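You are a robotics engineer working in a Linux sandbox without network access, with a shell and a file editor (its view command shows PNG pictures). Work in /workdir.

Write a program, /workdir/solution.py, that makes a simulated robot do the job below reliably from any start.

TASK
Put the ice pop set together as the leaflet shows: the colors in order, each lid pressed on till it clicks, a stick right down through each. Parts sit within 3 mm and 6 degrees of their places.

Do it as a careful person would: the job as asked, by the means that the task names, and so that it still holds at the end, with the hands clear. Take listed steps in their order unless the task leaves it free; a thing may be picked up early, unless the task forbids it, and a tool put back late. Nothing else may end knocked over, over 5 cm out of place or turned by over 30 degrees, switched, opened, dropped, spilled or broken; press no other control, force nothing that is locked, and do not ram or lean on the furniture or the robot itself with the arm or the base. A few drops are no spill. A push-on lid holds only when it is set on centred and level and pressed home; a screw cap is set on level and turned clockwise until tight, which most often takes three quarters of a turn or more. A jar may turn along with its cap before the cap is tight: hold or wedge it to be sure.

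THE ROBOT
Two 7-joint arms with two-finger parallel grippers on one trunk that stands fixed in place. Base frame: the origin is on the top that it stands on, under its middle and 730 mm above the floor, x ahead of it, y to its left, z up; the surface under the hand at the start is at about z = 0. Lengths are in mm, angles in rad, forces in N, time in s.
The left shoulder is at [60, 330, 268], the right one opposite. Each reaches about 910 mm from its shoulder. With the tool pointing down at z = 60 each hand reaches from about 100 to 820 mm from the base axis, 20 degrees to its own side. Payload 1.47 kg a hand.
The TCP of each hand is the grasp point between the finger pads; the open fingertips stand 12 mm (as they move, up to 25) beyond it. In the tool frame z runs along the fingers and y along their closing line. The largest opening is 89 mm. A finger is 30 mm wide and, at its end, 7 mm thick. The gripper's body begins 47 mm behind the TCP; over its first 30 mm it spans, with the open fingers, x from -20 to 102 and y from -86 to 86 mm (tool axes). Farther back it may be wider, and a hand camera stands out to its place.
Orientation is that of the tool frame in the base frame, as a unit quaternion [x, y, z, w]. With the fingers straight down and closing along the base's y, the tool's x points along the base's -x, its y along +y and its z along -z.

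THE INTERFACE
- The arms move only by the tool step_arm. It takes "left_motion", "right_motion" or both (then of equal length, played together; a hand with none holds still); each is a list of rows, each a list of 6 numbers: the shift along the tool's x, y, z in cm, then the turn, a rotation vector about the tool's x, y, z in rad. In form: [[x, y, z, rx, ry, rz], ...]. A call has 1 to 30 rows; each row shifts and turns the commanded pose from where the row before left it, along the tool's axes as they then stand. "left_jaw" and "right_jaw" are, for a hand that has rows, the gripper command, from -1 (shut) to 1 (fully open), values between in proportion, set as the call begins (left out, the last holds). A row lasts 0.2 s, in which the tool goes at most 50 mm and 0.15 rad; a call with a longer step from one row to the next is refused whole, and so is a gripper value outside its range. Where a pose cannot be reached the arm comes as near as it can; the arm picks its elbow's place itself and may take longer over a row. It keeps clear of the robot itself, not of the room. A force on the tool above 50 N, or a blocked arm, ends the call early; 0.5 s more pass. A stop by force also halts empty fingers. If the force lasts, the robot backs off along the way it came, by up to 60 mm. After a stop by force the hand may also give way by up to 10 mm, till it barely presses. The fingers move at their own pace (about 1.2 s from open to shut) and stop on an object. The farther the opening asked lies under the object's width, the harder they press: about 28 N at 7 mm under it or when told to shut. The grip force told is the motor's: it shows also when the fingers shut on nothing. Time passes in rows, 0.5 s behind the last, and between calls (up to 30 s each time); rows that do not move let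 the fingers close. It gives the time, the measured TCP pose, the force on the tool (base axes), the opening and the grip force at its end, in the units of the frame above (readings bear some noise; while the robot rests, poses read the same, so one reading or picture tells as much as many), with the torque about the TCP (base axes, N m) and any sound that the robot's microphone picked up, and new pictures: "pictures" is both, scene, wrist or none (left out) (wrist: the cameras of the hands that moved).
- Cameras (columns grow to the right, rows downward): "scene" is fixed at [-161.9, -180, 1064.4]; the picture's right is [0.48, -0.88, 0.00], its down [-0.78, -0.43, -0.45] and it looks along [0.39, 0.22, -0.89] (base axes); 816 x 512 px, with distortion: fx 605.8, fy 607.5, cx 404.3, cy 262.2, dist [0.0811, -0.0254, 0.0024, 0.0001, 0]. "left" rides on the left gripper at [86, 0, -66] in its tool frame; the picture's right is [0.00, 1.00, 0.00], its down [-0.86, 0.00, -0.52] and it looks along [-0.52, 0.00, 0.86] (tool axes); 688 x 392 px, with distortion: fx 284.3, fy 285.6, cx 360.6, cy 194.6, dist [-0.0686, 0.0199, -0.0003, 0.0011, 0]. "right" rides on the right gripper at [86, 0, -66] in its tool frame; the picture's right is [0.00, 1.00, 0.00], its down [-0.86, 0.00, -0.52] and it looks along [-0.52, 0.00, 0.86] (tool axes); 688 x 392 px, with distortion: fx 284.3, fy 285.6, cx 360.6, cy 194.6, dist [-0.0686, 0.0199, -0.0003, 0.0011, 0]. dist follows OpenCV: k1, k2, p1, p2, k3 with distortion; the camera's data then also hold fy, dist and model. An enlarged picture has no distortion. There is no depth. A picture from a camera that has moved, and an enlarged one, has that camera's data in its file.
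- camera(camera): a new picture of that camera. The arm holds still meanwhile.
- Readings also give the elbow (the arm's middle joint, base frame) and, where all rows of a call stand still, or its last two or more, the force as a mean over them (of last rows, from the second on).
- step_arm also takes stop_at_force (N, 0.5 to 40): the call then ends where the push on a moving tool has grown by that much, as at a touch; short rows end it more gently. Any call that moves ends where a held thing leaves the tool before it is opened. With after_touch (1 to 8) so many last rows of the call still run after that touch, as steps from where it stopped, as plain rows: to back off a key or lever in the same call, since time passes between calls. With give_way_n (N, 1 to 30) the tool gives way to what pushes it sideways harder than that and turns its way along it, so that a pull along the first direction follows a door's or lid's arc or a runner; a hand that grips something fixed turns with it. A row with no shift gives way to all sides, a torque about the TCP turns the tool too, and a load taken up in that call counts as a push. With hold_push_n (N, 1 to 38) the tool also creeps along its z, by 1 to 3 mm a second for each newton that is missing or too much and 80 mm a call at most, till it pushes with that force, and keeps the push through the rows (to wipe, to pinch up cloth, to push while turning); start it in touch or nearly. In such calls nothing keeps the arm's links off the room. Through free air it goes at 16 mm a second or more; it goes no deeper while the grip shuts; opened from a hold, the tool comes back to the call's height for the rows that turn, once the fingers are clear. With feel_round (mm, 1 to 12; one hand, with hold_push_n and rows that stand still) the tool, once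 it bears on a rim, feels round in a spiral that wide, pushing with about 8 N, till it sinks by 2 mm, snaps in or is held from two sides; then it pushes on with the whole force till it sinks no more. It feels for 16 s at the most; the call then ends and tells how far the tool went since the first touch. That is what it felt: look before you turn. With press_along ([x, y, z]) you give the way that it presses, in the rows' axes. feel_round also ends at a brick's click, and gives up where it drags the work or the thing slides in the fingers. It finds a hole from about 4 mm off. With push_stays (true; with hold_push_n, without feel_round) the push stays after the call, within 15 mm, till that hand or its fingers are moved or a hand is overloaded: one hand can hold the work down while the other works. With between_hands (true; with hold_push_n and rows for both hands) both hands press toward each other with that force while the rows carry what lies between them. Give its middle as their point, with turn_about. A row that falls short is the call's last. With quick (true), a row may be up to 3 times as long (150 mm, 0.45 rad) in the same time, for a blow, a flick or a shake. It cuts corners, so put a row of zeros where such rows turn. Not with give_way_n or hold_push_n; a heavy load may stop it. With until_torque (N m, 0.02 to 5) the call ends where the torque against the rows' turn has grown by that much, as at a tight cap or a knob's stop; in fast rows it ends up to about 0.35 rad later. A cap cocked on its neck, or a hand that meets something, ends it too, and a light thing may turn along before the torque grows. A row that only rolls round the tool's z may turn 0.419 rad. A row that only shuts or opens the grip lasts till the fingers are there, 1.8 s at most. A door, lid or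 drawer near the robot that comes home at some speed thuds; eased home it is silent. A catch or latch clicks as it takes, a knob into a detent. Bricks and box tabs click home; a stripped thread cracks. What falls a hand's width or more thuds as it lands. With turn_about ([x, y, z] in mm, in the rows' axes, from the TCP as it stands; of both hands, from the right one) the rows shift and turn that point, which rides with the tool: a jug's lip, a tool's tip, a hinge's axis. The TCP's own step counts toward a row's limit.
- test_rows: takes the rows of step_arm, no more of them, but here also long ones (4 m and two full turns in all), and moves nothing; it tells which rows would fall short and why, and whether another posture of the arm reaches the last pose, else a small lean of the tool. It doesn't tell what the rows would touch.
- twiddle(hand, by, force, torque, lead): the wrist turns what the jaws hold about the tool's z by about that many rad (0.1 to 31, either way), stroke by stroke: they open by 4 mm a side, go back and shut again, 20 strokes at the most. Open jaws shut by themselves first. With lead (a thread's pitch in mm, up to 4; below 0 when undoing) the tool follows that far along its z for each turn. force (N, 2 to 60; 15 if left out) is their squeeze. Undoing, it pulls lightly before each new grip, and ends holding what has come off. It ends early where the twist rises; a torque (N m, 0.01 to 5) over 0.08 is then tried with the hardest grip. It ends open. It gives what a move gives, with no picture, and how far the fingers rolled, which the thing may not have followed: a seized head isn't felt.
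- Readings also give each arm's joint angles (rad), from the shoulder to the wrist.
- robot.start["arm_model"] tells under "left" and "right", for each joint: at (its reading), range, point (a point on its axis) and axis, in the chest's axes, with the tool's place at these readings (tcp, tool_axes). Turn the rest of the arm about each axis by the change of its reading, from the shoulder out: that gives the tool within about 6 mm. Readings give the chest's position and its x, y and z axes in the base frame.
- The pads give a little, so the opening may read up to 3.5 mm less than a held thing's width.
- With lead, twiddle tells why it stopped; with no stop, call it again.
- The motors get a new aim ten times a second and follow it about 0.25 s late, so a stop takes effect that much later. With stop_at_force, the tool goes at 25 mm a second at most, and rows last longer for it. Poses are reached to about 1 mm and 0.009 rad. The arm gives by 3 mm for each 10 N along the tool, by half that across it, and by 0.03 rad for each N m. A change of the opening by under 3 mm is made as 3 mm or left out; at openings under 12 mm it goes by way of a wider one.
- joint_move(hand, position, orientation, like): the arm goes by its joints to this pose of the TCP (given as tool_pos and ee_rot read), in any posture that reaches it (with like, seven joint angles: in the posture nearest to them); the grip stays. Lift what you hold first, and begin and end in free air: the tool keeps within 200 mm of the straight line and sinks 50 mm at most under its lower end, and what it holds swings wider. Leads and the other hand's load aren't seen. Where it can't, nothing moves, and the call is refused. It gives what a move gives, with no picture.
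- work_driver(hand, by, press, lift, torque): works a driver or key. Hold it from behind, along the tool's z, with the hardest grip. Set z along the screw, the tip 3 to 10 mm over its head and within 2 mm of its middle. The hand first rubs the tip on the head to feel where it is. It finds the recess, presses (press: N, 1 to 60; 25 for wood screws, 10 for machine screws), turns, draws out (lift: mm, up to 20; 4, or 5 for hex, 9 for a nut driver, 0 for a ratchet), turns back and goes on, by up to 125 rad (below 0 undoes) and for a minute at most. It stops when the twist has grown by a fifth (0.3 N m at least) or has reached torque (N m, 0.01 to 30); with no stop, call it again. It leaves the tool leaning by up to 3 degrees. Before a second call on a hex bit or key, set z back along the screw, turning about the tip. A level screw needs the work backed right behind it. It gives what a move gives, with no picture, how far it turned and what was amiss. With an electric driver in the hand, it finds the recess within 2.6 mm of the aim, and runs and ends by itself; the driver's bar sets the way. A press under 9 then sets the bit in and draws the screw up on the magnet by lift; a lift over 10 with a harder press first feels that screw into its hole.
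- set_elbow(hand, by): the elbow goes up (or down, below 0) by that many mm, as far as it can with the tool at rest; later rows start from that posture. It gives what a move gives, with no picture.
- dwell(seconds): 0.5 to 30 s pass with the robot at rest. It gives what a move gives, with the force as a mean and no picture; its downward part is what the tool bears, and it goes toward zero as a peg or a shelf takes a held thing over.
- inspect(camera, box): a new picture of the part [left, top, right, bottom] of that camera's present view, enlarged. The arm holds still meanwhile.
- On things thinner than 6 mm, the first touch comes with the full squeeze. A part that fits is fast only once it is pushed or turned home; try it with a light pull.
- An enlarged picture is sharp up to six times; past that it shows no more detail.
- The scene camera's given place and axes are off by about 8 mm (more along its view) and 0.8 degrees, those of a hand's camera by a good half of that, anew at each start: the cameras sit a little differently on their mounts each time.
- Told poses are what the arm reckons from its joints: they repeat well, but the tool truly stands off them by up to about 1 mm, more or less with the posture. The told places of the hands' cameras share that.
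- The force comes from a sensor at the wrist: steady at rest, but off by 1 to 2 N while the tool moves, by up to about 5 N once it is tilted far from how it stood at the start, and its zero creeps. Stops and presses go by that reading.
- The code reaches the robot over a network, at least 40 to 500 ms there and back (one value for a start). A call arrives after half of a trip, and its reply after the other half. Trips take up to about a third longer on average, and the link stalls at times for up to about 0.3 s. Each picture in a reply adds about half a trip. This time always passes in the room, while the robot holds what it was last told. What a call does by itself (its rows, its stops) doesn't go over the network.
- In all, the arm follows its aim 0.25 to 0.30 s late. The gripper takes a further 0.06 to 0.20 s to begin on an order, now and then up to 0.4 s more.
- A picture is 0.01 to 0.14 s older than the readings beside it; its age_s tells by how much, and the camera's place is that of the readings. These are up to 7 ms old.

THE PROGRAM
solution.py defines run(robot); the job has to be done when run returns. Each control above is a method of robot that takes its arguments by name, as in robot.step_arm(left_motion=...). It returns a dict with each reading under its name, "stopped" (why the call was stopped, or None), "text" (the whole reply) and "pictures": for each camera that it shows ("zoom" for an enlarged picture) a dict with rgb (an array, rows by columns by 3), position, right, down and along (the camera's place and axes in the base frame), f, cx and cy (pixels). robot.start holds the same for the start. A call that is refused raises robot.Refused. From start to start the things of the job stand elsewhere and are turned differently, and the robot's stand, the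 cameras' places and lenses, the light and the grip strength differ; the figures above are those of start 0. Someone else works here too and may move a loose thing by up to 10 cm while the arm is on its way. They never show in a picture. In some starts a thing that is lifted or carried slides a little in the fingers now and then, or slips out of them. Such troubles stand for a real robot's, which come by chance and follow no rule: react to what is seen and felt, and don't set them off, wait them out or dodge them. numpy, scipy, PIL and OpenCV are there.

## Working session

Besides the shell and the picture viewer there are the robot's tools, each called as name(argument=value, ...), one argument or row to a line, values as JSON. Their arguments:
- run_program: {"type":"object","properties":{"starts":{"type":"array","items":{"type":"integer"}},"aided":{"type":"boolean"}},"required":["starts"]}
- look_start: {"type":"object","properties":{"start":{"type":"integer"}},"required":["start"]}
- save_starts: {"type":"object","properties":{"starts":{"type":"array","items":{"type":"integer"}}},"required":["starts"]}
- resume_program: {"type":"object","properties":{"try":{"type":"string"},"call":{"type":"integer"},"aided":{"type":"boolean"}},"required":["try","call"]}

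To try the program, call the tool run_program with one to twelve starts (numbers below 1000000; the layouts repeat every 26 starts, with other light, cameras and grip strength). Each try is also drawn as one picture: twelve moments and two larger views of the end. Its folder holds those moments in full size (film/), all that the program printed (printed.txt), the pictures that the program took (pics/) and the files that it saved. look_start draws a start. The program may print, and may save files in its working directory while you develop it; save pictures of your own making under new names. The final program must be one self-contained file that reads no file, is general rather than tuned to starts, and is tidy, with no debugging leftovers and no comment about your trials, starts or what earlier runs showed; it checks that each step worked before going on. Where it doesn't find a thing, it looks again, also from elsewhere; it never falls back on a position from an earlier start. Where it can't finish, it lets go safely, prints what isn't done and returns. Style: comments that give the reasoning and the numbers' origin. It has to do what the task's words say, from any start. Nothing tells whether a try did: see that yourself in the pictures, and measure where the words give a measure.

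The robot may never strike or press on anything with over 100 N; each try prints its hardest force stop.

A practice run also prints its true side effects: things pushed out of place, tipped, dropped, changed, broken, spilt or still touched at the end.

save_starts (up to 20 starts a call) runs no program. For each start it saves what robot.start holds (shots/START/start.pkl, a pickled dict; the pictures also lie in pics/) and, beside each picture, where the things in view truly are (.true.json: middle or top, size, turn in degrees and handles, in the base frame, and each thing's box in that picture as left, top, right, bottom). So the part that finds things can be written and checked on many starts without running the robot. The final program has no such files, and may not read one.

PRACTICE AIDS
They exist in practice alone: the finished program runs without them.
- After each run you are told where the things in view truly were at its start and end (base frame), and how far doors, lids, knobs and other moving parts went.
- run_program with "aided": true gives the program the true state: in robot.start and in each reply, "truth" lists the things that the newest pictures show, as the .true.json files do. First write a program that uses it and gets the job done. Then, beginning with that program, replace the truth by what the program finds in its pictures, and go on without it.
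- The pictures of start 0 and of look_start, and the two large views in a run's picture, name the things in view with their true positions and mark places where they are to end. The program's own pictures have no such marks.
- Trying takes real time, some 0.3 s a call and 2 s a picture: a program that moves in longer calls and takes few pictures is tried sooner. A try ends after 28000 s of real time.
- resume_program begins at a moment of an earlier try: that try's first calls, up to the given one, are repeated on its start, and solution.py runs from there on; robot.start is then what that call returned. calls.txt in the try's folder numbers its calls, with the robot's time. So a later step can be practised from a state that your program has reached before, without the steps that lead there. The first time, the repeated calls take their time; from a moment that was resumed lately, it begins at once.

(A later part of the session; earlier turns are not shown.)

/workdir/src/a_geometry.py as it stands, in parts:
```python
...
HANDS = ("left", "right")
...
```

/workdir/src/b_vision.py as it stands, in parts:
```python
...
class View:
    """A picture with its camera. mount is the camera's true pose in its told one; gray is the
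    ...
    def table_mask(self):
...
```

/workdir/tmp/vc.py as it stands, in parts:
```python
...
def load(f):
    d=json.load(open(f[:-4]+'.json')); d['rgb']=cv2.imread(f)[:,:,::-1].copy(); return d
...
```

```bash
cd /workdir && cat src/b_vision.py && cat lib0.py && cat tmp/vc.py && cat tmp/t_wall.py tmp/sheet.py
```

```text
# ---------------------------------------------------------------------------------------------
# Pictures
# ---------------------------------------------------------------------------------------------

# Each paint's hue and how far it strays in light and shade, once the table is made gray.
HUES = {"red": (1, 9), "orange": (22, 8), "yellow": (46, 11), "green": (135, 22),
        "purple": (272, 25), "teal": (186, 18), "brown": (18, 14), "wood": (30, 12)}
TOOL_TO_CAMERA = frame((86.5, 0, -67), 0, -31.1) @ frame(yaw=90)   # as the robot tells it


def smoothstep(values, low, high):
    return np.clip((values - low) / (high - low), 0, 1)


class View:
    """A picture with its camera. mount is the camera's true pose in its told one; gray is the
    table's colour, which a wide picture measures for itself."""

    def __init__(self, picture, mount, gap, gray=None):
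        self.told = np.eye(4)
        axes = np.column_stack([picture[name] for name in ("right", "down", "along")])
        self.told[:3, :3] = Rotation.from_matrix(axes).as_matrix()
        self.told[:3, 3] = picture["position"]
        self.focal = np.array([picture["f"], picture.get("fy", picture["f"])])
        self.centre = np.array([picture["cx"], picture["cy"]])
        self.lens = np.array(picture.get("dist", np.zeros(5)), float)
        self.height, self.width = picture["rgb"].shape[:2]
        self.fingers = finger_shape(gap)
        self.tool = self.told @ inverse(TOOL_TO_CAMERA)
        self.remount(mount)
        self.clear = ~cv2.dilate(self.draw(self.fingers, self.tool),
                                 np.ones((3, 3)), iterations=int(self.focal[0] / 30)).astype(bool)
        rgb = cv2.GaussianBlur(picture["rgb"].astype(np.float32), (0, 0), 0.8)
        self.gray = self._table_colour(rgb) if gray is None else gray
        self.rgb = rgb / self.gray.astype(np.float32)          # the table is now about (1, 1, 1)
        self.hue, self.saturation, self.value = cv2.split(cv2.cvtColor(self.rgb, cv2.COLOR_RGB2HSV))
        self._maps = {}

    def remount(self, mount):
        self.pose = self.told @ mount
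        self.eye = self.pose[:3, 3]

    def _table_colour(self, rgb):
        """The table is the commonest gray; the paper is twice as light, the fingers are black."""
        pixels = rgb[self.clear][::7]
        top = pixels.max(1)
        grays = pixels[(np.ptp(pixels, axis=1) < 0.26 * top) & (top > 45) & (top < 165)]
        if len(grays) < 100:
            return np.full(3, 100.0)
        level = grays.mean(1)
        return np.median(grays[abs(level / np.percentile(level, 40) - 1) < 0.25], axis=0)

    def project(self, points):
        local = (points - self.eye) @ self.pose[:3, :3]
        x, y = np.moveaxis(local[..., :2] / np.maximum(local[..., 2:], 5.0), -1, 0)
        k1, k2, p1, p2 = self.lens[:4]
        r = np.minimum(x * x + y * y, 2.5)      # the lens formula holds within the picture only
        gain = 1 + r * (k1 + r * k2)
        bent = np.stack([x * gain + 2 * p1 * x * y * (r < 2.5) + p2 * (r + 2 * x * x) * (r < 2.5),
                         y * gain + p1 * (r + 2 * y * y) * (r < 2.5) + 2 * p2 * x * y * (r < 2.5)], -1)
        return bent * self.focal + self.centre

    def onto(self, pixels, z):
        """Where the pixels' rays meet the level z."""
        matrix = np.array([[self.focal[0], 0, self.centre[0]], [0, self.focal[1], self.centre[1]],
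                           [0, 0, 1]])
        flat = cv2.undistortPoints(np.array(pixels, float).reshape(-1, 1, 2), matrix, self.lens)
        rays = np.c_[flat[:, 0], np.ones(len(flat))] @ self.pose[:3, :3].T
        return self.eye + rays * ((z - self.eye[2]) / np.minimum(rays[:, 2], -1e-3))[:, None]

    def inside(self, pixels, margin=0):
        return ((pixels >= margin) & (pixels <= (self.width - 1 - margin,
                                                 self.height - 1 - margin))).all(-1)

    def scale_at(self, point):
        """Pixels to the mm at that point."""
        return self.focal[0] / max((point - self.eye) @ self.pose[:3, 2], 30.0)

    def draw(self, shape, pose, window=None):
        """The shape's silhouette as a mask of the picture, or of a (left, top, right, bottom)."""
        left, top, right, bottom = window or (0, 0, self.width, self.height)
        mask = np.zeros((bottom - top, right - left), np.uint8)
        loops = [(piece.corners, 1) for piece in shape.pieces] + [(h, 0) for h in shape.holes]
        for corners, paint in loops:
            pixels = np.clip(self.project(carry(pose, corners)) - (left, top), -4000, 4000)
            cv2.fillConvexPoly(mask, cv2.convexHull(np.rint(pixels * 16).astype(np.int32)),
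                               paint, shift=4)
        return mask

    def _hue_match(self, paint):
        hue, spread = HUES[paint]
        return 1 / (1 + (wrapped(self.hue - hue) / (1.2 * spread)) ** 4)

    def likeness(self, paint):
        """How much each pixel looks like that paint, from 0 to 1."""
        if ("likeness", paint) not in self._maps:
            if paint == "white":
                like = smoothstep(self.rgb.min(2), 1.1, 1.45) * smoothstep(-self.saturation, -0.35, -0.25)
            else:
                like = self._hue_match(paint) * smoothstep(self.value, 0.08, 0.16)
                if paint == "brown":
                    like *= smoothstep(self.saturation, 0.2, 0.35) * smoothstep(-self.value, -1.15, -0.85)
                elif paint in COLOURS[:3]:
                    like *= smoothstep(self.saturation, 0.4, 0.6)
                else:
                    like *= smoothstep(self.saturation, 0.2, 0.35)
            self._maps["likeness", paint] = like.astype(np.float32)
        return self._maps["likeness", paint]

    def amount(self, paint):
        """A picture that grows in proportion to that paint, so its edges are in the right place."""
        if ("amount", paint) not in self._maps:
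            if paint == "white":
                amount = self.rgb.min(2)
            elif paint == "light":
                amount = self.value
            elif paint == "any":
                amount = self.rgb
            else:
                amount = self._hue_match(paint) * self.saturation * self.value
            self._maps["amount", paint] = amount.astype(np.float32)
        return self._maps["amount", paint]

    def table_mask(self):
        level = cv2.GaussianBlur(self.value, (0, 0), 1.2)
        slope = np.hypot(*np.gradient(np.log(level + 0.05)))
        plain = (self.saturation < 0.2) & (level > 0.45) & (slope < 0.025) & self.clear
        labels, count = ndimage.label(plain)
        ids = 1 + np.flatnonzero(np.bincount(labels.ravel(), minlength=count + 1)[1:] > 1500)
        if not len(ids):
            return np.zeros_like(plain)
        return np.isin(labels, ids[np.array(ndimage.median(level, labels, ids)) < 1.35])


def find_walls(views):
    """The wall rises from the table's far edge, and the robot may stand at an angle to it. Every
    edge of the table that faces within 70 degrees of straight ahead counts as a wall. Where
    such an edge is not in view, the farthest bit of table that is in view bounds the room.
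    Gives a list of (outward normal, distance from the origin)."""
    tops, rims = [], []
    for view in views:
        table = view.table_mask()
        wood = (abs(wrapped(view.hue - 30)) < 14) & (view.saturation > 0.3) & (view.value > 0.9)
        beside = cv2.dilate(table.astype(np.uint8), np.ones((11, 11))).astype(bool)
        first = wood & ~cv2.erode(wood.astype(np.uint8), np.ones((3, 3))).astype(bool)
        for found, mask, stride in ((tops, table, 23), (rims, first & beside & view.clear, 1)):
            pixels = np.argwhere(mask)[::stride, ::-1]
            if len(pixels):
                points = view.onto(pixels, 0.0)
                found.append(points[np.linalg.norm(points - view.eye, axis=1) < 1100, :2])
    if not tops or not rims:
        return []
    tops, rims = np.vstack(tops), np.vstack(rims)

    def edge(angle):
        """The count of rim points on the best line that has no table beyond it, and its place."""
        normal = np.array([np.cos(np.radians(angle)), np.sin(np.radians(angle))])
        bound = np.percentile(tops @ normal, 98)
        counts, places = np.histogram(rims @ normal, np.arange(bound - 20, bound + 300, 4.0))
        counts = np.convolve(counts, [1, 2, 1], "same")
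        return counts.max(), places[counts.argmax()], normal, bound

    square = max(np.arange(0, 90, 0.5),
                 key=lambda angle: sum(edge(angle + 90 * k)[0] ** 2 for k in range(4)))
    walls = []
    for angle in wrapped(square + 90 * np.arange(4)):
        if abs(angle) < 70:
            count, place, normal, bound = edge(angle)
            walls.append((np.r_[normal, 0.0], place if count > 60 else bound))
    return walls
import numpy as np, pickle, json
from scipy.spatial.transform import Rotation as Rot
def down(yaw_deg, tilt_deg=0):
    """tool pointing down; yaw 0: closing along base y, camera toward -x. tilt>0: camera looks steeper"""
    return Rot.from_euler('z',yaw_deg,degrees=True)*Rot.from_quat([0,1,0,0])*Rot.from_euler('y',tilt_deg,degrees=True)
class Arm:
    def __init__(s,robot):
        s.r=robot; s.last=robot.start
    def pose(s,h): return np.array(s.last[h+'_tool_pos'],float),Rot.from_quat(s.last[h+'_ee_rot'])
    def rows(s,h,p,R,step=45,rstep=0.14,frm=None):
        p0,R0=frm or s.pose(h); p=np.array(p,float)
        rv=(R0.inv()*R).as_rotvec()
        n=max(1,int(np.ceil(max(np.linalg.norm(p-p0)/step,np.linalg.norm(rv)/rstep))))
        out=[]
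        for i in range(n):
            Ri=R0*Rot.from_rotvec(rv*i/n)
            out.append([float(v) for v in list(Ri.inv().apply((p-p0)/n)/10)+list(rv/n)])
        return out
    def go(s,h,p,R=None,jaw=None,step=45,**k):
        R=R if R is not None else s.pose(h)[1]
        rows=s.rows(h,p,R,step)
        while rows:
            a={h+'_motion':rows[:30]}; rows=rows[30:]
            if jaw is not None: a[h+'_jaw']=jaw
            s.last=s.r.step_arm(**a,**k)
            if s.last['stopped']: break
        pp,RR=s.pose(h)
        print(f"t={s.last['time_s']} {h} go {np.round(p,1)} -> {pp} dR {np.degrees((R.inv()*RR).magnitude()):.2f} F {s.last[h+'_contact_force']} gap {s.last[h+'_finger_gap']} g {s.last[h+'_grasp_force']} {s.last['stopped']}")
        return s.last
CAM_T=np.array([86.7,-0.4,-66.9])
def cam_pose_for(target,dist,yaw,tilt):
    R=down(yaw,tilt)
    along=R.apply([-0.518,0,0.855])
    c=np.array(target,float)-along*dist
    return c-R.apply(CAM_T),R
def proj(pic,P):
    d=np.array(P,float)-pic['position']
    z=d@pic['along']
    return pic['cx']+pic['f']*(d@pic['right'])/z, pic['cy']+pic['f']*(d@pic['down'])/z
class Kin:
    def __init__(s,start,h):
        m=start['arm_model'][h]; s.q0=np.array(m['at']); s.rng=np.array(m['range']); o=np.array(start['chest position'],float)
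        s.pt=np.array(m['point'])+o; s.ax=np.array(m['axis']); s.ax/=np.linalg.norm(s.ax,axis=1)[:,None]
        s.tcp=np.array(m['tcp'])+o; s.R=Rot.from_matrix(np.array(m['tool_axes']).T).as_matrix()
    def fk(s,q):
        R=np.eye(3); t=np.zeros(3); P=[];A=[]
        for i in range(7):
            P.append(R@s.pt[i]+t); A.append(R@s.ax[i])
            Ri=Rot.from_rotvec(s.ax[i]*(q[i]-s.q0[i])).as_matrix()
            t=t+R@(s.pt[i]-Ri@s.pt[i]); R=R@Ri
        return R@s.tcp+t,R@s.R,np.array(P),np.array(A)
    def ik(s,p,R):
        R=R.as_matrix()
        az=np.arctan2(*(p-s.pt[0])[1::-1])
        q=np.array([az*s.ax[0][2],0.1,0,1.8,0,1.2,0.])
        free=[0,1,3,4,5,6]
        p0,R0,_,_=s.fk(q); q[6]=np.arctan2((R0.T@R)[1,0],(R0.T@R)[0,0])*np.sign(s.ax[6]@s.R[:,2])
        for it in range(60):
            p0,R0,P,A=s.fk(q)
            e=np.r_[(p-p0)/300,Rot.from_matrix(R@R0.T).as_rotvec()]
            if abs(e).max()<1e-4: break
            J=np.c_[np.cross(A,p0-P)/300,A].T[:,free]
            d=np.linalg.solve(J.T@J+1e-3*np.eye(6),J.T@e); q[free]+=d*min(1,.4/abs(d).max())
        q[6]=(q[6]+np.pi)%(2*np.pi)-np.pi
        return q,abs(e).max()<1e-3 and (q>s.rng[:,0]).all() and (q<s.rng[:,1]).all()
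def jm(A,h,p,R):
    K=Kin(A.r.start,h); q,ok=K.ik(np.array(p,float),R)
    t0=A.last['time_s']
    try:
        A.last=A.r.joint_move(hand=h,position=[float(v) for v in p],orientation=[float(v) for v in R.as_quat()],like=[float(v) for v in np.clip(q,K.rng[:,0],K.rng[:,1])])
    except A.r.Refused as e:
        print('REFUSED',h,np.round(p),np.round(q,2),ok,e); return False
    print(f"jm {h} {np.round(p,1)} dt={A.last['time_s']-t0:.1f} err {np.round(A.pose(h)[0]-p,1)} dq {np.round(A.last[h+'_joint angles']-q,2)} q {np.round(q,2)} {ok} {A.last['stopped']}", [l for l in A.last['text'].split('\n') if not l.startswith(('left','right','chest','time'))])
    return True
import numpy as np, cv2, json
from scipy.spatial.transform import Rotation as Rot
from scipy.optimize import least_squares
np.set_printoptions(precision=3,suppress=True,linewidth=160)
def load(f):
    d=json.load(open(f[:-4]+'.json')); d['rgb']=cv2.imread(f)[:,:,::-1].copy(); return d
class V:
    def __init__(s,d,m=np.zeros(6)):
        s.rgb=d['rgb']; s.f=d['f']; s.fy=d.get('fy',d['f']); s.cx=d['cx']; s.cy=d['cy']; s.k=np.array(d.get('dist',[0]*5),float)
        s.R0=Rot.from_matrix(np.column_stack([d['right'],d['down'],d['along']])).as_matrix(); s.c0=np.array(d['position'],float); s.set(m)
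        s.gray=cv2.GaussianBlur(s.rgb.astype(np.float32).mean(2),(0,0),0.7)
    def set(s,m):
        s.c=s.c0+s.R0@m[:3]; s.R=s.R0@Rot.from_rotvec(np.radians(m[3:])).as_matrix()
    def proj(s,P):
        q=(P-s.c)@s.R; x=q[...,0]/q[...,2]; y=q[...,1]/q[...,2]; r=x*x+y*y; k=s.k
        g=1+r*(k[0]+r*k[1])
        return np.stack([s.cx+s.f*(x*g+2*k[2]*x*y+k[3]*(r+2*x*x)),s.cy+s.fy*(y*g+k[2]*(r+2*y*y)+2*k[3]*x*y)],-1)
    def ray(s,uv):
        K=np.array([[s.f,0,s.cx],[0,s.fy,s.cy],[0,0,1]])
        n=cv2.undistortPoints(np.array(uv,float).reshape(-1,1,2),K,s.k).reshape(-1,2)
        return np.c_[n,np.ones(len(n))]@s.R.T
    def onz(s,uv,z):
        r=s.ray(uv); return s.c+r*((z-s.c[2])/r[:,2])[:,None]
def circ(cx,cy,z,r,n,sign):
    a=np.arange(n)*2*np.pi/n; e=np.c_[np.cos(a),np.sin(a),0*a]
    return np.c_[e*r+[cx,cy,z],np.c_[-e[:,1],e[:,0],0*a],e*sign]
def line(a,b,n,ins):
    a=np.array(a,float);b=np.array(b,float);t=(np.arange(n)+.5)/n
    return np.c_[a+t[:,None]*(b-a),np.tile((b-a)/np.linalg.norm(b-a),(n,1)),np.tile(ins,(n,1))]
def search(v,img,P,T,I,rng,pol=1):
    uv=v.proj(P); t=v.proj(P+T*.1)-uv; t/=np.linalg.norm(t,axis=1)[:,None]; n=np.c_[-t[:,1],t[:,0]]
    n*=np.sign(((v.proj(P+I*.1)-uv)*n).sum(1))[:,None]
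    s=np.arange(-rng-1,rng+1.01,.5); g=uv[:,None]+s[None,:,None]*n[:,None]
    pr=sum(cv2.remap(img,(g[...,0]+k*t[:,None,0]).astype(np.float32),(g[...,1]+k*t[:,None,1]).astype(np.float32),cv2.INTER_CUBIC,borderValue=np.nan) for k in(-1,0,1))/3
    d=(pr[:,2:]-pr[:,:-2]); d=d*pol if pol else np.abs(d); ok=np.isfinite(d).all(1); d=np.nan_to_num(d)
    i=d[:,1:-1].argmax(1)+1; r=np.arange(len(i)); a,b,c=d[r,i-1],d[r,i],d[r,i+1]
    o=s[i+1]+.25*(a-c)/np.minimum(a-2*b+c,-1e-6)
    return uv+o[:,None]*n,n,b*ok*(b>=a)*(b>=c)
def place(M,p):
    R=Rot.from_euler('ZYX',[p[3]]+list(p[4:6] if len(p)>4 else [0,0]),degrees=True).as_matrix()
    return M[:,:3]@R.T+p[:3],M[:,3:6]@R.T,M[:,6:9]@R.T
def plate(g):
    pitch,R,px,py,r,L,W=g
    return np.vstack([circ(i*pitch,0,0,R,40,1) for i in range(-2,3)]+[circ(a*px,b*py,0,r,16,1) for a in(-1,1) for b in(-1,1)]+
      [line([-L,b*W,0],[L,b*W,0],40,[0,-b,0]) for b in(-1,1)]+[line([a*L,-W,0],[a*L,W,0],16,[-a,0,0]) for a in(-1,1)])
import pickle,time
exec(open('src/a_geometry.py').read()+open('src/b_vision.py').read())
np.set_printoptions(precision=2,suppress=True)
for s in range(26):
    d=pickle.load(open(f'shots/{s}/start.pkl','rb'))
    vs=[View(d['pictures'][h],np.eye(4),88.8) for h in HANDS]
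    f=lambda W:[(round(float(np.degrees(np.arctan2(n[1],n[0]))),1),round(float(o))) for n,o in W]
    print(s,f(find_walls(vs)),f(find_walls(vs[:1])),f(find_walls(vs[1:])),vs[0].gray,vs[1].gray, vs[0].tool[:3,3]-d['left_tool_pos'])
import cv2,sys,glob,numpy as np,os
out=sys.argv[1]; cols=int(sys.argv[2]); fs=sys.argv[3:]
ims=[]
for f in fs:
    im=cv2.imread(f)
    if 'scene' not in f and 'film' not in f and not os.environ.get('NOFLIP'): im=im[::-1,::-1]
    sc=min(688/im.shape[1],392/im.shape[0])
    im=cv2.resize(im,None,fx=sc,fy=sc,interpolation=cv2.INTER_AREA) if abs(sc-1)>.01 else im
    c=np.zeros((392,688,3),np.uint8); c[:im.shape[0],:im.shape[1]]=im[:392,:688]
    cv2.putText(c,os.path.basename(f),(5,18),0,.55,(0,255,255),1); ims.append(c)
while len(ims)%cols: ims.append(ims[0]*0)
cv2.imwrite(out,np.vstack([np.hstack(ims[i:i+cols]) for i in range(0,len(ims),cols)]))
```

```bash
cd /workdir && cat tmp/lay.py && cat shots/0/pics/*scene*.true.json | head -150; ls shots/0/pics; ls runs/009_start0/pics | tr '\n' ' '; ls runs/010_start6/pics | tr '\n' ' '
```

```text
import json, glob, numpy as np, pickle
L={}
for s in range(26):
    T={}
    for c in ['scene','left','right']:
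        for t in json.load(open(f'shots/{s}/pics/000_{c}.true.json'))['things']:
            T[(t['name'],tuple(t['centre']))]=t
    L[s]=list(T.values())
    out=[]
    for (n,c),t in sorted(T.items()):
        nn=n.replace(' pop mold','M').replace(' mold lid','L').replace('wooden ','').replace('drip ','').replace('end ','').replace('rack ','')
        out.append(f"{nn}({c[0]:.0f},{c[1]:.0f}"+(f",{t['yaw']:.0f}" if nn in('tray','stand','plate') else '')+")")
    print(s,' '.join(out))
pickle.dump(L,open('tmp/lay.pkl','wb'))
print({(t['name'],tuple(t['size'])) for s in L for t in L[s]})
print({k for s in L for t in L[s] for k in t})
{"time_s": 0.0, "things": [{"name": "drip tray", "centre": [260.0, 24.0, 9.0], "size": [320.0, 100.0, 18.0], "yaw": -84.0, "tilt": 0, "foot_top_z": [0.0, 18.0], "box": [323, 242, 500, 352]}, {"name": "end stand", "centre": [331.0, 374.0, 41.0], "size": [20.0, 56.0, 82.0], "yaw": 134.0, "tilt": 0, "foot_top_z": [0.0, 82.0], "box": [268, 160, 286, 203]}, {"name": "end stand", "centre": [364.0, 298.0, 41.0], "size": [20.0, 56.0, 82.0], "yaw": 67.0, "tilt": 0, "foot_top_z": [0.0, 82.0], "box": [301, 166, 333, 205]}, {"name": "rack plate", "centre": [405.0, 1.0, 5.0], "size": [300.0, 56.0, 10.0], "yaw": -95.0, "tilt": 0, "foot_top_z": [0.0, 10.0], "box": [386, 193, 529, 292]}, {"name": "red pop mold", "centre": [450.0, 248.0, 40.0], "size": [43.0, 43.0, 80.0], "yaw": 85.0, "tilt": 0, "foot_top_z": [0.0, 80.0], "box": [348, 144, 370, 181]}, {"name": "wooden stick", "centre": [396.0, -209.0, 73.0], "size": [6.0, 6.0, 135.0], "yaw": -77.0, "tilt": 2, "foot_top_z": [5.0, 140.0], "box": [554, 258, 574, 289]}, {"name": "orange pop mold", "centre": [113.0, -6.0, 40.0], "size": [43.0, 43.0, 80.0], "yaw": -36.0, "tilt": 0, "foot_top_z": [0.0, 80.0], "box":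 [372, 344, 398, 375]}, {"name": "wooden stick", "centre": [404.0, -245.0, 73.0], "size": [6.0, 6.0, 135.0], "yaw": -77.0, "tilt": 2, "foot_top_z": [5.0, 140.0], "box": [573, 264, 596, 294]}, {"name": "yellow pop mold", "centre": [72.0, 193.0, 40.0], "size": [43.0, 43.0, 80.0], "yaw": 96.0, "tilt": 0, "foot_top_z": [0.0, 80.0], "box": [261, 310, 287, 343]}, {"name": "wooden stick", "centre": [412.0, -280.0, 73.0], "size": [6.0, 6.0, 135.0], "yaw": -77.0, "tilt": 2, "foot_top_z": [5.0, 140.0], "box": [593, 269, 617, 299]}, {"name": "green pop mold", "centre": [230.0, 307.0, 40.0], "size": [43.0, 43.0, 80.0], "yaw": 94.0, "tilt": 0, "foot_top_z": [0.0, 80.0], "box": [260, 215, 285, 249]}, {"name": "wooden stick", "centre": [420.0, -315.0, 73.0], "size": [6.0, 6.0, 135.0], "yaw": -77.0, "tilt": 2, "foot_top_z": [5.0, 140.0], "box": [618, 275, 639, 296]}, {"name": "purple pop mold", "centre": [79.0, 75.0, 40.0], "size": [43.0, 43.0, 80.0], "yaw": -40.0, "tilt": 0, "foot_top_z": [0.0, 80.0], "box": [322, 338, 347, 371]}, {"name": "wooden stick", "centre": [428.0, -350.0, 73.0], "size": [6.0, 6.0, 135.0], "yaw": -77.0, "tilt": 2, "foot_top_z": [5.0, 140.0], "box": [651, 281, 661, 289]}, {"name": "red mold lid", "centre": [262.0, -292.0, 12.0], "size": [44.0, 44.0, 24.0], "yaw": -73.0, "tilt": 0, "foot_top_z": [0.0, 24.0], "box": [554, 360, 581, 387]}, {"name": "yellow mold lid", "centre": [75.0, -197.0, 12.0], "size": [44.0, 44.0, 24.0], "yaw": -99.0, "tilt": 0, "foot_top_z": [0.0, 24.0], "box": [459, 427, 487, 456]}]}000_left.json
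000_left.png
000_left.true.json
000_right.json
000_right.png
000_right.true.json
000_scene.json
000_scene.png
000_scene.true.json
000_left.json 000_left.png 000_right.json 000_right.png 000_scene.json 000_scene.png 005_zoom.json 005_zoom.png 008_zoom.json 008_zoom.png 012_zoom.json 012_zoom.png 015_zoom.json 015_zoom.png 019_zoom.json 019_zoom.png 023_zoom.json 023_zoom.png 026_zoom.json 026_zoom.png 030_zoom.json 030_zoom.png 033_zoom.json 033_zoom.png 037_zoom.json 037_zoom.png 040_zoom.json 040_zoom.png 044_zoom.json 044_zoom.png 048_left.json 048_left.png 052_left.json 052_left.png 056_left.json 056_left.png 059_left.json 059_left.png 063_left.json 063_left.png 066_left.json 066_left.png 000_left.json 000_left.png 000_right.json 000_right.png 000_scene.json 000_scene.png 004_right.json 004_right.png 006_left.json 006_left.png 008_right.json 008_right.png 011_right.json 011_right.png 013_right.json 013_right.png 015_right.json 015_right.png 018_right.json 018_right.png 020_right.json 020_right.png 024_left.json 024_left.png 026_left.json 026_left.png 029_left.json 029_left.png 031_left.json 031_left.png 033_left.json 033_left.png 036_left.json 036_left.png 
```

View /workdir/start0/pics/000_scene.png

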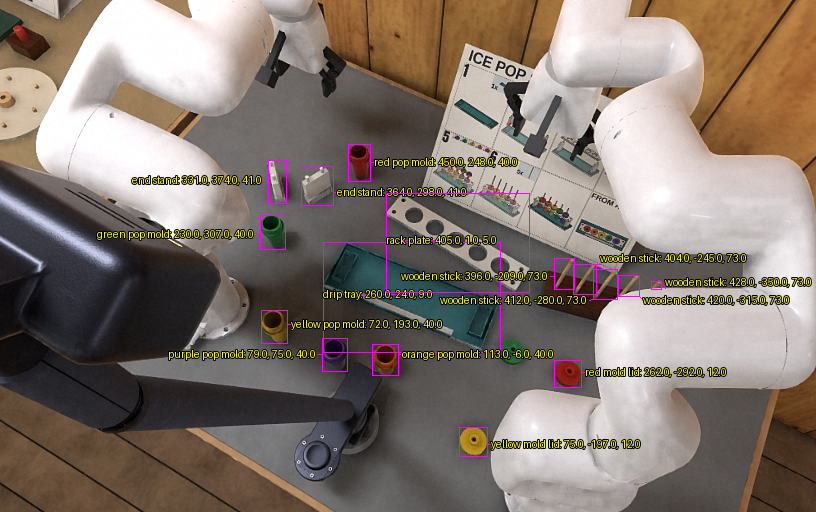

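```bash
cd /workdir && python tmp/lay.py | cut -c1-420 && python tmp/sheet.py tmp/a.png 2 runs/009_start0/pics/0{37,40,44}_zoom.png runs/009_start0/pics/023_zoom.png runs/006_start0/pics/0{93,96}_zoom.png
```

```text
0 tray(260,24,-84) stand(331,374,134) stand(364,298,67) greenM(230,307) orangeM(113,-6) purpleM(79,75) plate(405,1,-95) redL(262,-292) redM(450,248) stick(396,-209) stick(404,-245) stick(412,-280) stick(420,-315) stick(428,-350) yellowL(75,-197) yellowM(72,193)
1 tray(286,97,-95) stand(210,334,157) stand(250,435,-83) greenM(165,139) orangeM(157,443) purpleL(347,-412) purpleM(289,350) plate(416,67,-91) redL(260,-182) redM(489,193) stick(379,-314) stick(380,-278) stick(380,-242) stick(381,-206) stick(381,-170) yellowM(475,338)
2 tray(310,-40,-90) stand(426,184,6) stand(479,110,-156) greenM(487,393) orangeL(199,-449) orangeM(207,42) purpleM(359,352) plate(421,-98,-87) redL(209,-187) redM(219,128) stick(383,-435) stick(383,-399) stick(384,-363) stick(384,-327) stick(384,-291) yellowM(241,204)
3 tray(307,-136,-46) stand(309,113,-120) greenM(64,-181) orangeL(398,-526) orangeM(181,-179) purpleM(143,63) plate(359,-41,-44) redL(406,-328) redM(107,199) stick(541,-204) stick(572,-222) stick(604,-240) stick(635,-258) stick(666,-276) yellowL(459,-389) yellowM(222,150)
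4 tray(307,155,-97) stand(285,488,-124) stand(383,409,-165) greenM(265,552) orangeM(183,21) purpleM(457,548) plate(419,161,90) redL(382,-107) redM(174,251) stick(464,-170) stick(487,-142) stick(510,-114) stick(533,-86) stick(556,-58) yellowL(236,-138) yellowM(145,537)
5 tray(304,-42,-92) stand(317,330,-154) stand(341,195,-10) greenM(95,216) orangeL(232,-483) orangeM(179,-108) purpleM(163,33) plate(445,-35,87) redL(320,-318) redM(226,176) stick(412,-377) stick(414,-341) stick(415,-305) stick(417,-270) stick(418,-234) yellowM(92,74)
6 tray(244,-138,-50) stand(-118,86,8) stand(54,-137,163) greenM(128,-240) orangeL(317,-541) orangeM(223,-337) purpleM(92,196) plate(358,-60,-34) redL(469,-372) redM(212,104) stick(506,-227) stick(538,-245) stick(570,-262) stick(601,-279) stick(633,-296) yellowM(89,74)
7 tray(309,-21,-89) stand(268,192,-111) stand(544,290,-174) greenM(413,136) orangeL(185,-521) orangeM(185,39) purpleM(191,225) plate(431,-92,-80) redL(294,-285) redM(354,229) stick(388,-444) stick(399,-410) stick(410,-376) stick(420,-341) stick(431,-307) yellowL(218,-351)
8 tray(318,-136,-90) stand(172,142,-57) stand(204,-154,1) greenM(507,213) orangeL(146,-450) orangeM(432,216) purpleM(131,43) plate(421,-168,-89) redL(336,-353) redM(339,191) stick(445,-507) stick(460,-474) stick(475,-441) stick(490,-409) stick(505,-376) yellowM(96,198)
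9 tray(310,60,-90) stand(135,241,-82) stand(322,286,121) greenM(427,327) orangeL(199,-201) orangeM(346,535) purpleM(513,346) plate(466,76,-83) redL(308,-193) redM(216,483) stick(409,-302) stick(426,-270) stick(442,-238) stick(459,-206) stick(475,-174) yellowM(231,347)
10 tray(356,-145,-91) stand(120,97,-126) stand(467,-72,34) greenM(492,238) orangeL(181,-540) orangeM(451,98) purpleM(328,185) plate(112,-112,-93) redL(294,-384) redM(463,17) stick(417,-399) stick(422,-434) stick(428,-470) stick(433,-506) stick(439,-541) yellowL(309,-452)
11 tray(238,-47,99) stand(72,244,60) stand(407,264,-60) greenM(178,354) orangeL(329,-503) orangeM(310,325) purpleM(333,189) plate(453,35,90) redL(427,-243) redM(248,224) stick(405,-449) stick(410,-413) stick(414,-377) stick(419,-342) stick(423,-306) yellowM(86,92)
12 tray(358,-146,-49) stand(158,12,33) stand(522,-48,-154) greenM(108,127) orangeL(483,-589) orangeM(280,-306) purpleM(22,-129) plate(473,-100,-42) redL(521,-334) redM(139,-216) stick(666,-200) stick(697,-219) stick(728,-237) stick(759,-255) stick(790,-274) yellowM(210,145)
13 tray(200,-12,-67) stand(289,358,-101) stand(373,216,168) greenM(155,398) orangeL(300,-529) purpleM(246,197) plate(393,-39,-80) redL(328,-257) redM(454,282) stick(413,-238) stick(417,-274) stick(421,-310) stick(425,-345) stick(429,-381) yellowL(218,-320) yellowM(319,443)
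14 tray(303,174,97) stand(97,444,177) stand(316,400,-141) greenM(395,586) orangeL(115,-131) orangeM(97,563) purpleM(433,508) plate(445,130,-96) redL(342,-118) redM(240,544) stick(426,-213) stick(432,-177) stick(437,-142) stick(443,-106) stick(449,-71) yellowM(511,418)
15 tray(293,56,-84) stand(165,3,-164) stand(500,355,26) greenM(296,271) orangeM(91,456) purpleM(385,469) plate(434,108,86) redL(305,-221) redM(161,226) stick(426,-244) stick(436,-210) stick(446,-175) stick(456,-141) stick(466,-106) yellowL(329,-314) yellowM(369,339)
16 tray(297,119,-101) stand(346,355,-44) stand(553,415,-17) greenL(129,44) greenM(494,142) orangeM(169,242) purpleM(433,417) plate(420,160,-90) redL(281,-98) redM(244,465) stick(379,-239) stick(380,-203) stick(380,-167) stick(380,-131) stick(381,-95) yellowM(176,585)
17 tray(303,-24,-86) stand(472,229,-130) greenL(180,-224) orangeM(186,-18) purpleL(171,-358) purpleM(165,179) plate(464,-19,-85) redL(303,-309) redM(344,420) stick(438,-351) stick(451,-318) stick(465,-285) stick(478,-251) stick(492,-218) yellowL(200,-287) yellowM(269,192)
18 tray(382,-154,-46) stand(45,-151,-47) greenM(299,180) orangeL(547,-561) orangeM(198,-150) purpleM(113,-195) plate(460,-84,-43) redL(561,-343) redM(197,62) stick(616,-258) stick(639,-286) stick(661,-314) stick(684,-343) stick(706,-371) yellowL(414,-505) yellowM(137,174)
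19 tray(313,-119,-92) stand(449,87,45) stand(502,-147,-7) greenM(148,-102) orangeL(208,-561) orangeM(432,248) purpleM(150,211) plate(434,-123,-87) redL(410,-404) redM(224,125) stick(509,-329) stick(510,-365) stick(512,-401) stick(513,-437) stick(514,-473) yellowM(301,348)
20 tray(284,-53,-101) stand(135,466,-152) stand(177,-92,-2) greenM(97,122) orangeL(114,-470) orangeM(92,213) purpleM(590,250) plate(412,-54,90) redL(244,-277) redM(454,213) stick(436,-331) stick(436,-295) stick(436,-259) stick(437,-403) stick(437,-367) yellowL(309,-358)
21 tray(288,-162,-95) stand(90,224,99) stand(347,244,96) greenM(360,181) orangeL(181,-663) orangeM(261,152) purpleM(494,138) plate(420,-74,-82) redL(309,-451) redM(56,-117) stick(403,-375) stick(410,-410) stick(418,-445) stick(425,-480) stick(433,-515) yellowL(223,-482)
22 tray(191,148,98) stand(173,387,-83) stand(255,446,-171) greenM(439,471) orangeM(388,624) purpleM(325,311) plate(403,172,-89) redL(286,-89) redM(263,531) stick(443,-189) stick(444,-153) stick(444,-117) stick(444,-81) stick(444,-45) yellowL(272,-201) yellowM(70,535)
23 tray(321,-33,-91) stand(187,10,-152) stand(437,209,164) greenM(168,377) orangeL(216,-495) orangeM(171,90) purpleM(320,205) plate(445,-40,-92) redL(326,-241) redM(451,423) stick(410,-265) stick(418,-300) stick(427,-335) stick(436,-370) stick(445,-405) yellowM(184,162)
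24 tray(313,80,-93) stand(388,295,27) stand(402,-69,172) greenM(250,550) orangeL(280,-362) orangeM(192,71) purpleM(464,326) plate(473,-29,-89) redL(285,-209) redM(138,148) stick(389,-166) stick(390,-202) stick(391,-238) stick(392,-274) stick(393,-310) yellowM(229,359)
25 tray(327,73,82) stand(199,-18,79) stand(351,289,69) greenM(448,175) orangeM(229,-151) purpleM(447,383) plate(451,-67,-87) redL(325,-260) redM(243,467) stick(401,-400) stick(402,-364) stick(402,-328) stick(402,-292) stick(403,-256) yellowL(290,-352) yellowM(200,178)
{('purple pop mold', (43.0, 43.0, 80.0)), ('end stand', (20.0, 56.0, 82.0)), ('red pop mold', (43.0, 43.0, 80.0)), ('purple mold lid', (44.0, 44.0, 24.0)), ('orange mold lid', (44.0, 44.0, 24.0)), ('green pop mold', (43.0, 43.0, 80.0)), ('wooden stick', (6.0, 6.0, 135.0)), ('yellow pop mold', (43.0, 43.0, 80.0)), ('green mold lid', (44.0, 44.0, 24.0)), ('red mold lid', (44.0, 44.0, 24.0)), ('drip tray', (320.0, 100.0
{'centre', 'tilt', 'size', 'name', 'yaw', 'foot_top_z', 'box'}
```

View /workdir/tmp/a.png

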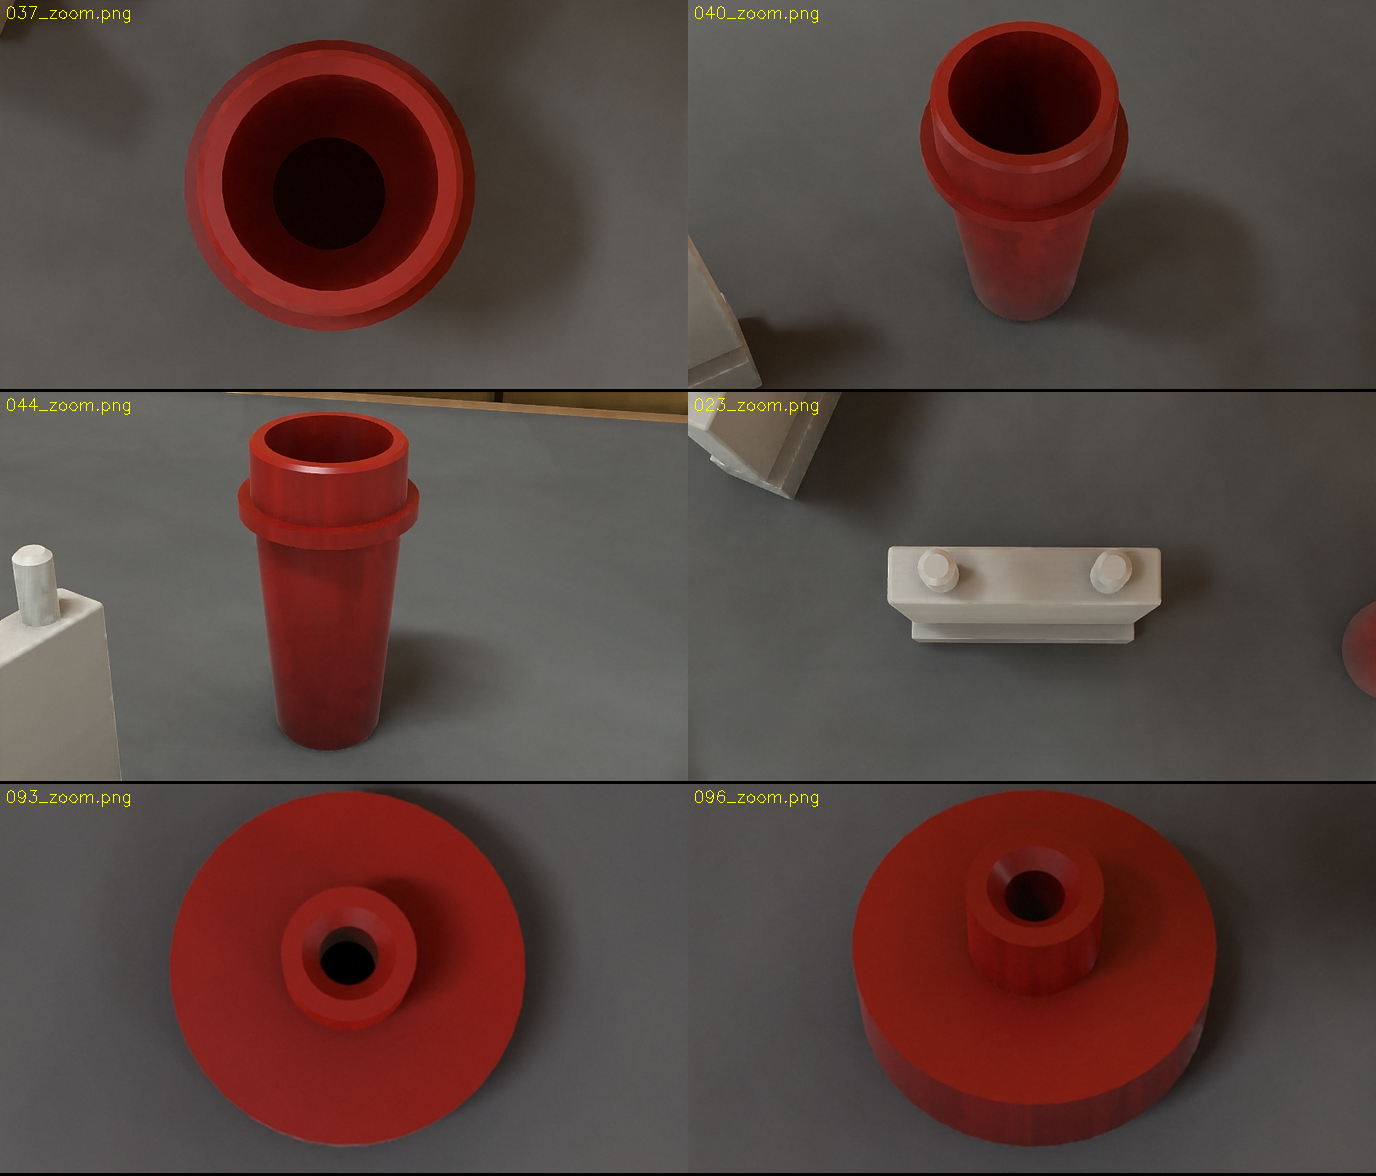

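```bash
cd /workdir && cat > tmp/t_w2.py <<'E'
import pickle,time,json
exec(open('src/a_geometry.py').read()+open('src/b_vision.py').read())
rows=[]
for s in (6,3,12):
    d=pickle.load(open(f'shots/{s}/start.pkl','rb'))
    r=[]
    for h in HANDS:
        v=View(d['pictures'][h],np.eye(4),88.8); im=d['pictures'][h]['rgb'].copy(); m=v.table_mask(); im[m,2]=np.minimum(255,im[m,2].astype(int)+70); r.append(im[::-1,::-1,::-1])
        print(s,h,d[h+'_tool_pos'],v.gray)
    rows.append(np.hstack(r))
cv2.imwrite('tmp/a.png',np.vstack(rows))
for s in range(26):
    d=pickle.load(open(f'shots/{s}/start.pkl','rb'))
    t=json.load(open(f'shots/{s}/pics/000_scene.true.json'))['things']
    print(s,d['chest position'],d['left_tool_pos'],d['right_tool_pos'],min([x['foot_top_z'][0] for x in t] or [-9]),np.round(d['arm_model']['left']['point'][0]))
print(d['arm_model']['left']); print(d['arm_model']['right']['range'])
E
python tmp/t_w2.py
```

```text
6 left [462.6, 23.0, 278.9] [92.04465 90.14091 83.08033]
6 right [409.6, -321.8, 338.6] [87.85765  88.01904  84.372406]
3 left [379.2, 98.0, 324.9] [77.81811 74.59159 72.53624]
3 right [469.8, -358.6, 289.6] [88.53333 88.46317 87.24803]
12 left [460.0, -47.8, 213.4] [95.13063  96.674484 94.0193  ]
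12 right [392.8, -506.3, 319.3] [106.97857  105.255745 102.77809 ]
0 [-0.0, -0.0, 268.0] [441.9, 340.8, 242.6] [488.1, -90.0, 292.9] 0.0 [ 60. 330.   0.]
1 [0.2, 0.0, 268.0] [410.5, 492.5, 340.8] [463.1, 6.0, 298.9] 0.0 [ 60. 330.   0.]
2 [-0.2, 0.1, 267.9] [393.8, 241.9, 322.3] [436.1, -155.6, 300.8] 0.0 [ 60. 330.   0.]
3 [-0.0, 0.1, 267.9] [379.2, 98.0, 324.9] [469.8, -358.6, 289.6] 0.0 [ 60. 330.   0.]
4 [-0.0, 0.1, 267.7] [430.2, 475.2, 284.1] [459.7, 54.1, 253.9] 0.0 [ 60. 330.   0.]
5 [0.1, 0.0, 268.0] [444.1, 128.4, 288.6] [393.9, -243.0, 339.3] 0.0 [ 60. 330.   0.]
6 [-0.1, 0.0, 267.9] [462.6, 23.0, 278.9] [409.6, -321.8, 338.6] 0.0 [ 60. 330.   0.]
7 [0.2, 0.1, 268.0] [360.2, 153.3, 315.6] [448.4, -115.3, 262.8] 0.0 [ 60. 330.   0.]
8 [-0.1, -0.0, 268.1] [388.6, 47.0, 314.0] [415.6, -337.3, 299.5] 0.0 [ 60. 330.   0.]
9 [-0.1, -0.0, 268.0] [388.7, 504.3, 277.6] [384.3, 75.4, 325.0] 0.0 [ 60. 330.   0.]
10 [-0.0, -0.1, 268.0] [378.4, 99.3, 322.5] [433.9, -262.5, 292.3] 0.0 [ 60. 330.   0.]
11 [-0.0, -0.1, 268.0] [425.2, 182.6, 294.5] [549.5, -330.3, 216.0] 0.0 [ 60. 330.   0.]
12 [-0.0, -0.1, 268.1] [460.0, -47.8, 213.4] [392.8, -506.3, 319.3] 0.0 [ 60. 330.   0.]
13 [0.1, 0.1, 268.0] [353.6, 356.3, 323.6] [388.4, -48.8, 286.7] 0.0 [ 60. 330.   0.]
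14 [-0.0, -0.0, 267.9] [355.6, 533.0, 340.1] [387.3, 55.5, 302.8] 0.0 [ 60. 330.   0.]
15 [0.0, 0.2, 267.8] [376.9, 338.9, 310.5] [462.7, 2.0, 243.5] 0.0 [ 60. 330.   0.]
16 [-0.1, 0.1, 268.0] [346.0, 406.7, 343.3] [385.8, 67.9, 319.2] 0.0 [ 60. 330.   0.]
17 [-0.1, -0.1, 268.1] [455.4, 421.1, 234.4] [388.0, -57.2, 284.2] 0.0 [ 60. 330.   0.]
18 [-0.1, -0.0, 268.0] [461.8, -32.4, 339.8] [409.3, -497.5, 338.9] 0.0 [ 60. 330.   0.]
19 [-0.1, -0.0, 268.0] [410.8, 213.8, 258.1] [421.3, -191.9, 285.4] 0.0 [ 60. 330.   0.]
20 [0.1, -0.2, 267.9] [419.0, 196.8, 257.1] [432.4, -165.1, 256.1] 0.0 [ 60. 330.   0.]
21 [-0.1, -0.0, 267.9] [389.5, 39.4, 331.2] [376.1, -269.7, 343.6] 0.0 [ 60. 330.   0.]
22 [-0.0, 0.1, 268.1] [428.4, 477.2, 258.0] [542.8, 27.2, 239.1] 0.0 [ 60. 330.   0.]
23 [0.0, -0.1, 268.1] [394.3, 329.0, 317.4] [453.4, -90.7, 264.2] 0.0 [ 60. 330.   0.]
24 [0.1, -0.0, 267.9] [282.9, 421.1, 283.8] [460.4, 48.6, 272.7] 0.0 [ 60. 330.   0.]
25 [-0.2, 0.2, 268.1] [433.9, 471.7, 256.8] [462.5, -15.4, 285.3] 0.0 [ 60. 330.   0.]
{'at': [-0.91089, -0.28711, 0.49655, 2.2157, 0.14556, 1.18508, 2.65552], 'range': [[-3.05433, 3.05433], [-2.02458, 2.05949], [-3.05433, 3.05433], [-0.05236, 3.15905], [-3.05433, 3.05433], [-1.65806, 3.10669], [-3.05433, 3.05433]], 'point': [[60.0, 330.0, 0.0], [60.0, 330.0, 0.0], [9.1, 264.5, 281.0], [56.0, 284.1, 294.1], [367.2, 436.1, 235.8], [367.2, 436.1, 235.8], [434.2, 471.6, 138.7]], 'axis': [[0.0, 0.0, -1.0], [-0.79, 0.6131, 0.0], [0.1736, 0.2237, -0.9591], [-0.4145, 0.9, 0.1349], [-0.8183, -0.4334, 0.3775], [-0.4679, 0.8838, 0.0006], [0.0016, 0.0002, 1.0]], 'slides': [False, False, False, False, False, False, False], 'tcp': [433.9, 471.6, -11.1], 'tool_axes': [[-1.0, -0.0008, 0.0016], [-0.0008, 1.0, -0.0002], [-0.0016, -0.0002, -1.0]]}
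[[-3.05433, 3.05433], [-2.02458, 2.05949], [-3.05433, 3.05433], [-0.05236, 3.15905], [-3.05433, 3.05433], [-1.65806, 3.10669], [-3.05433, 3.05433]]
```

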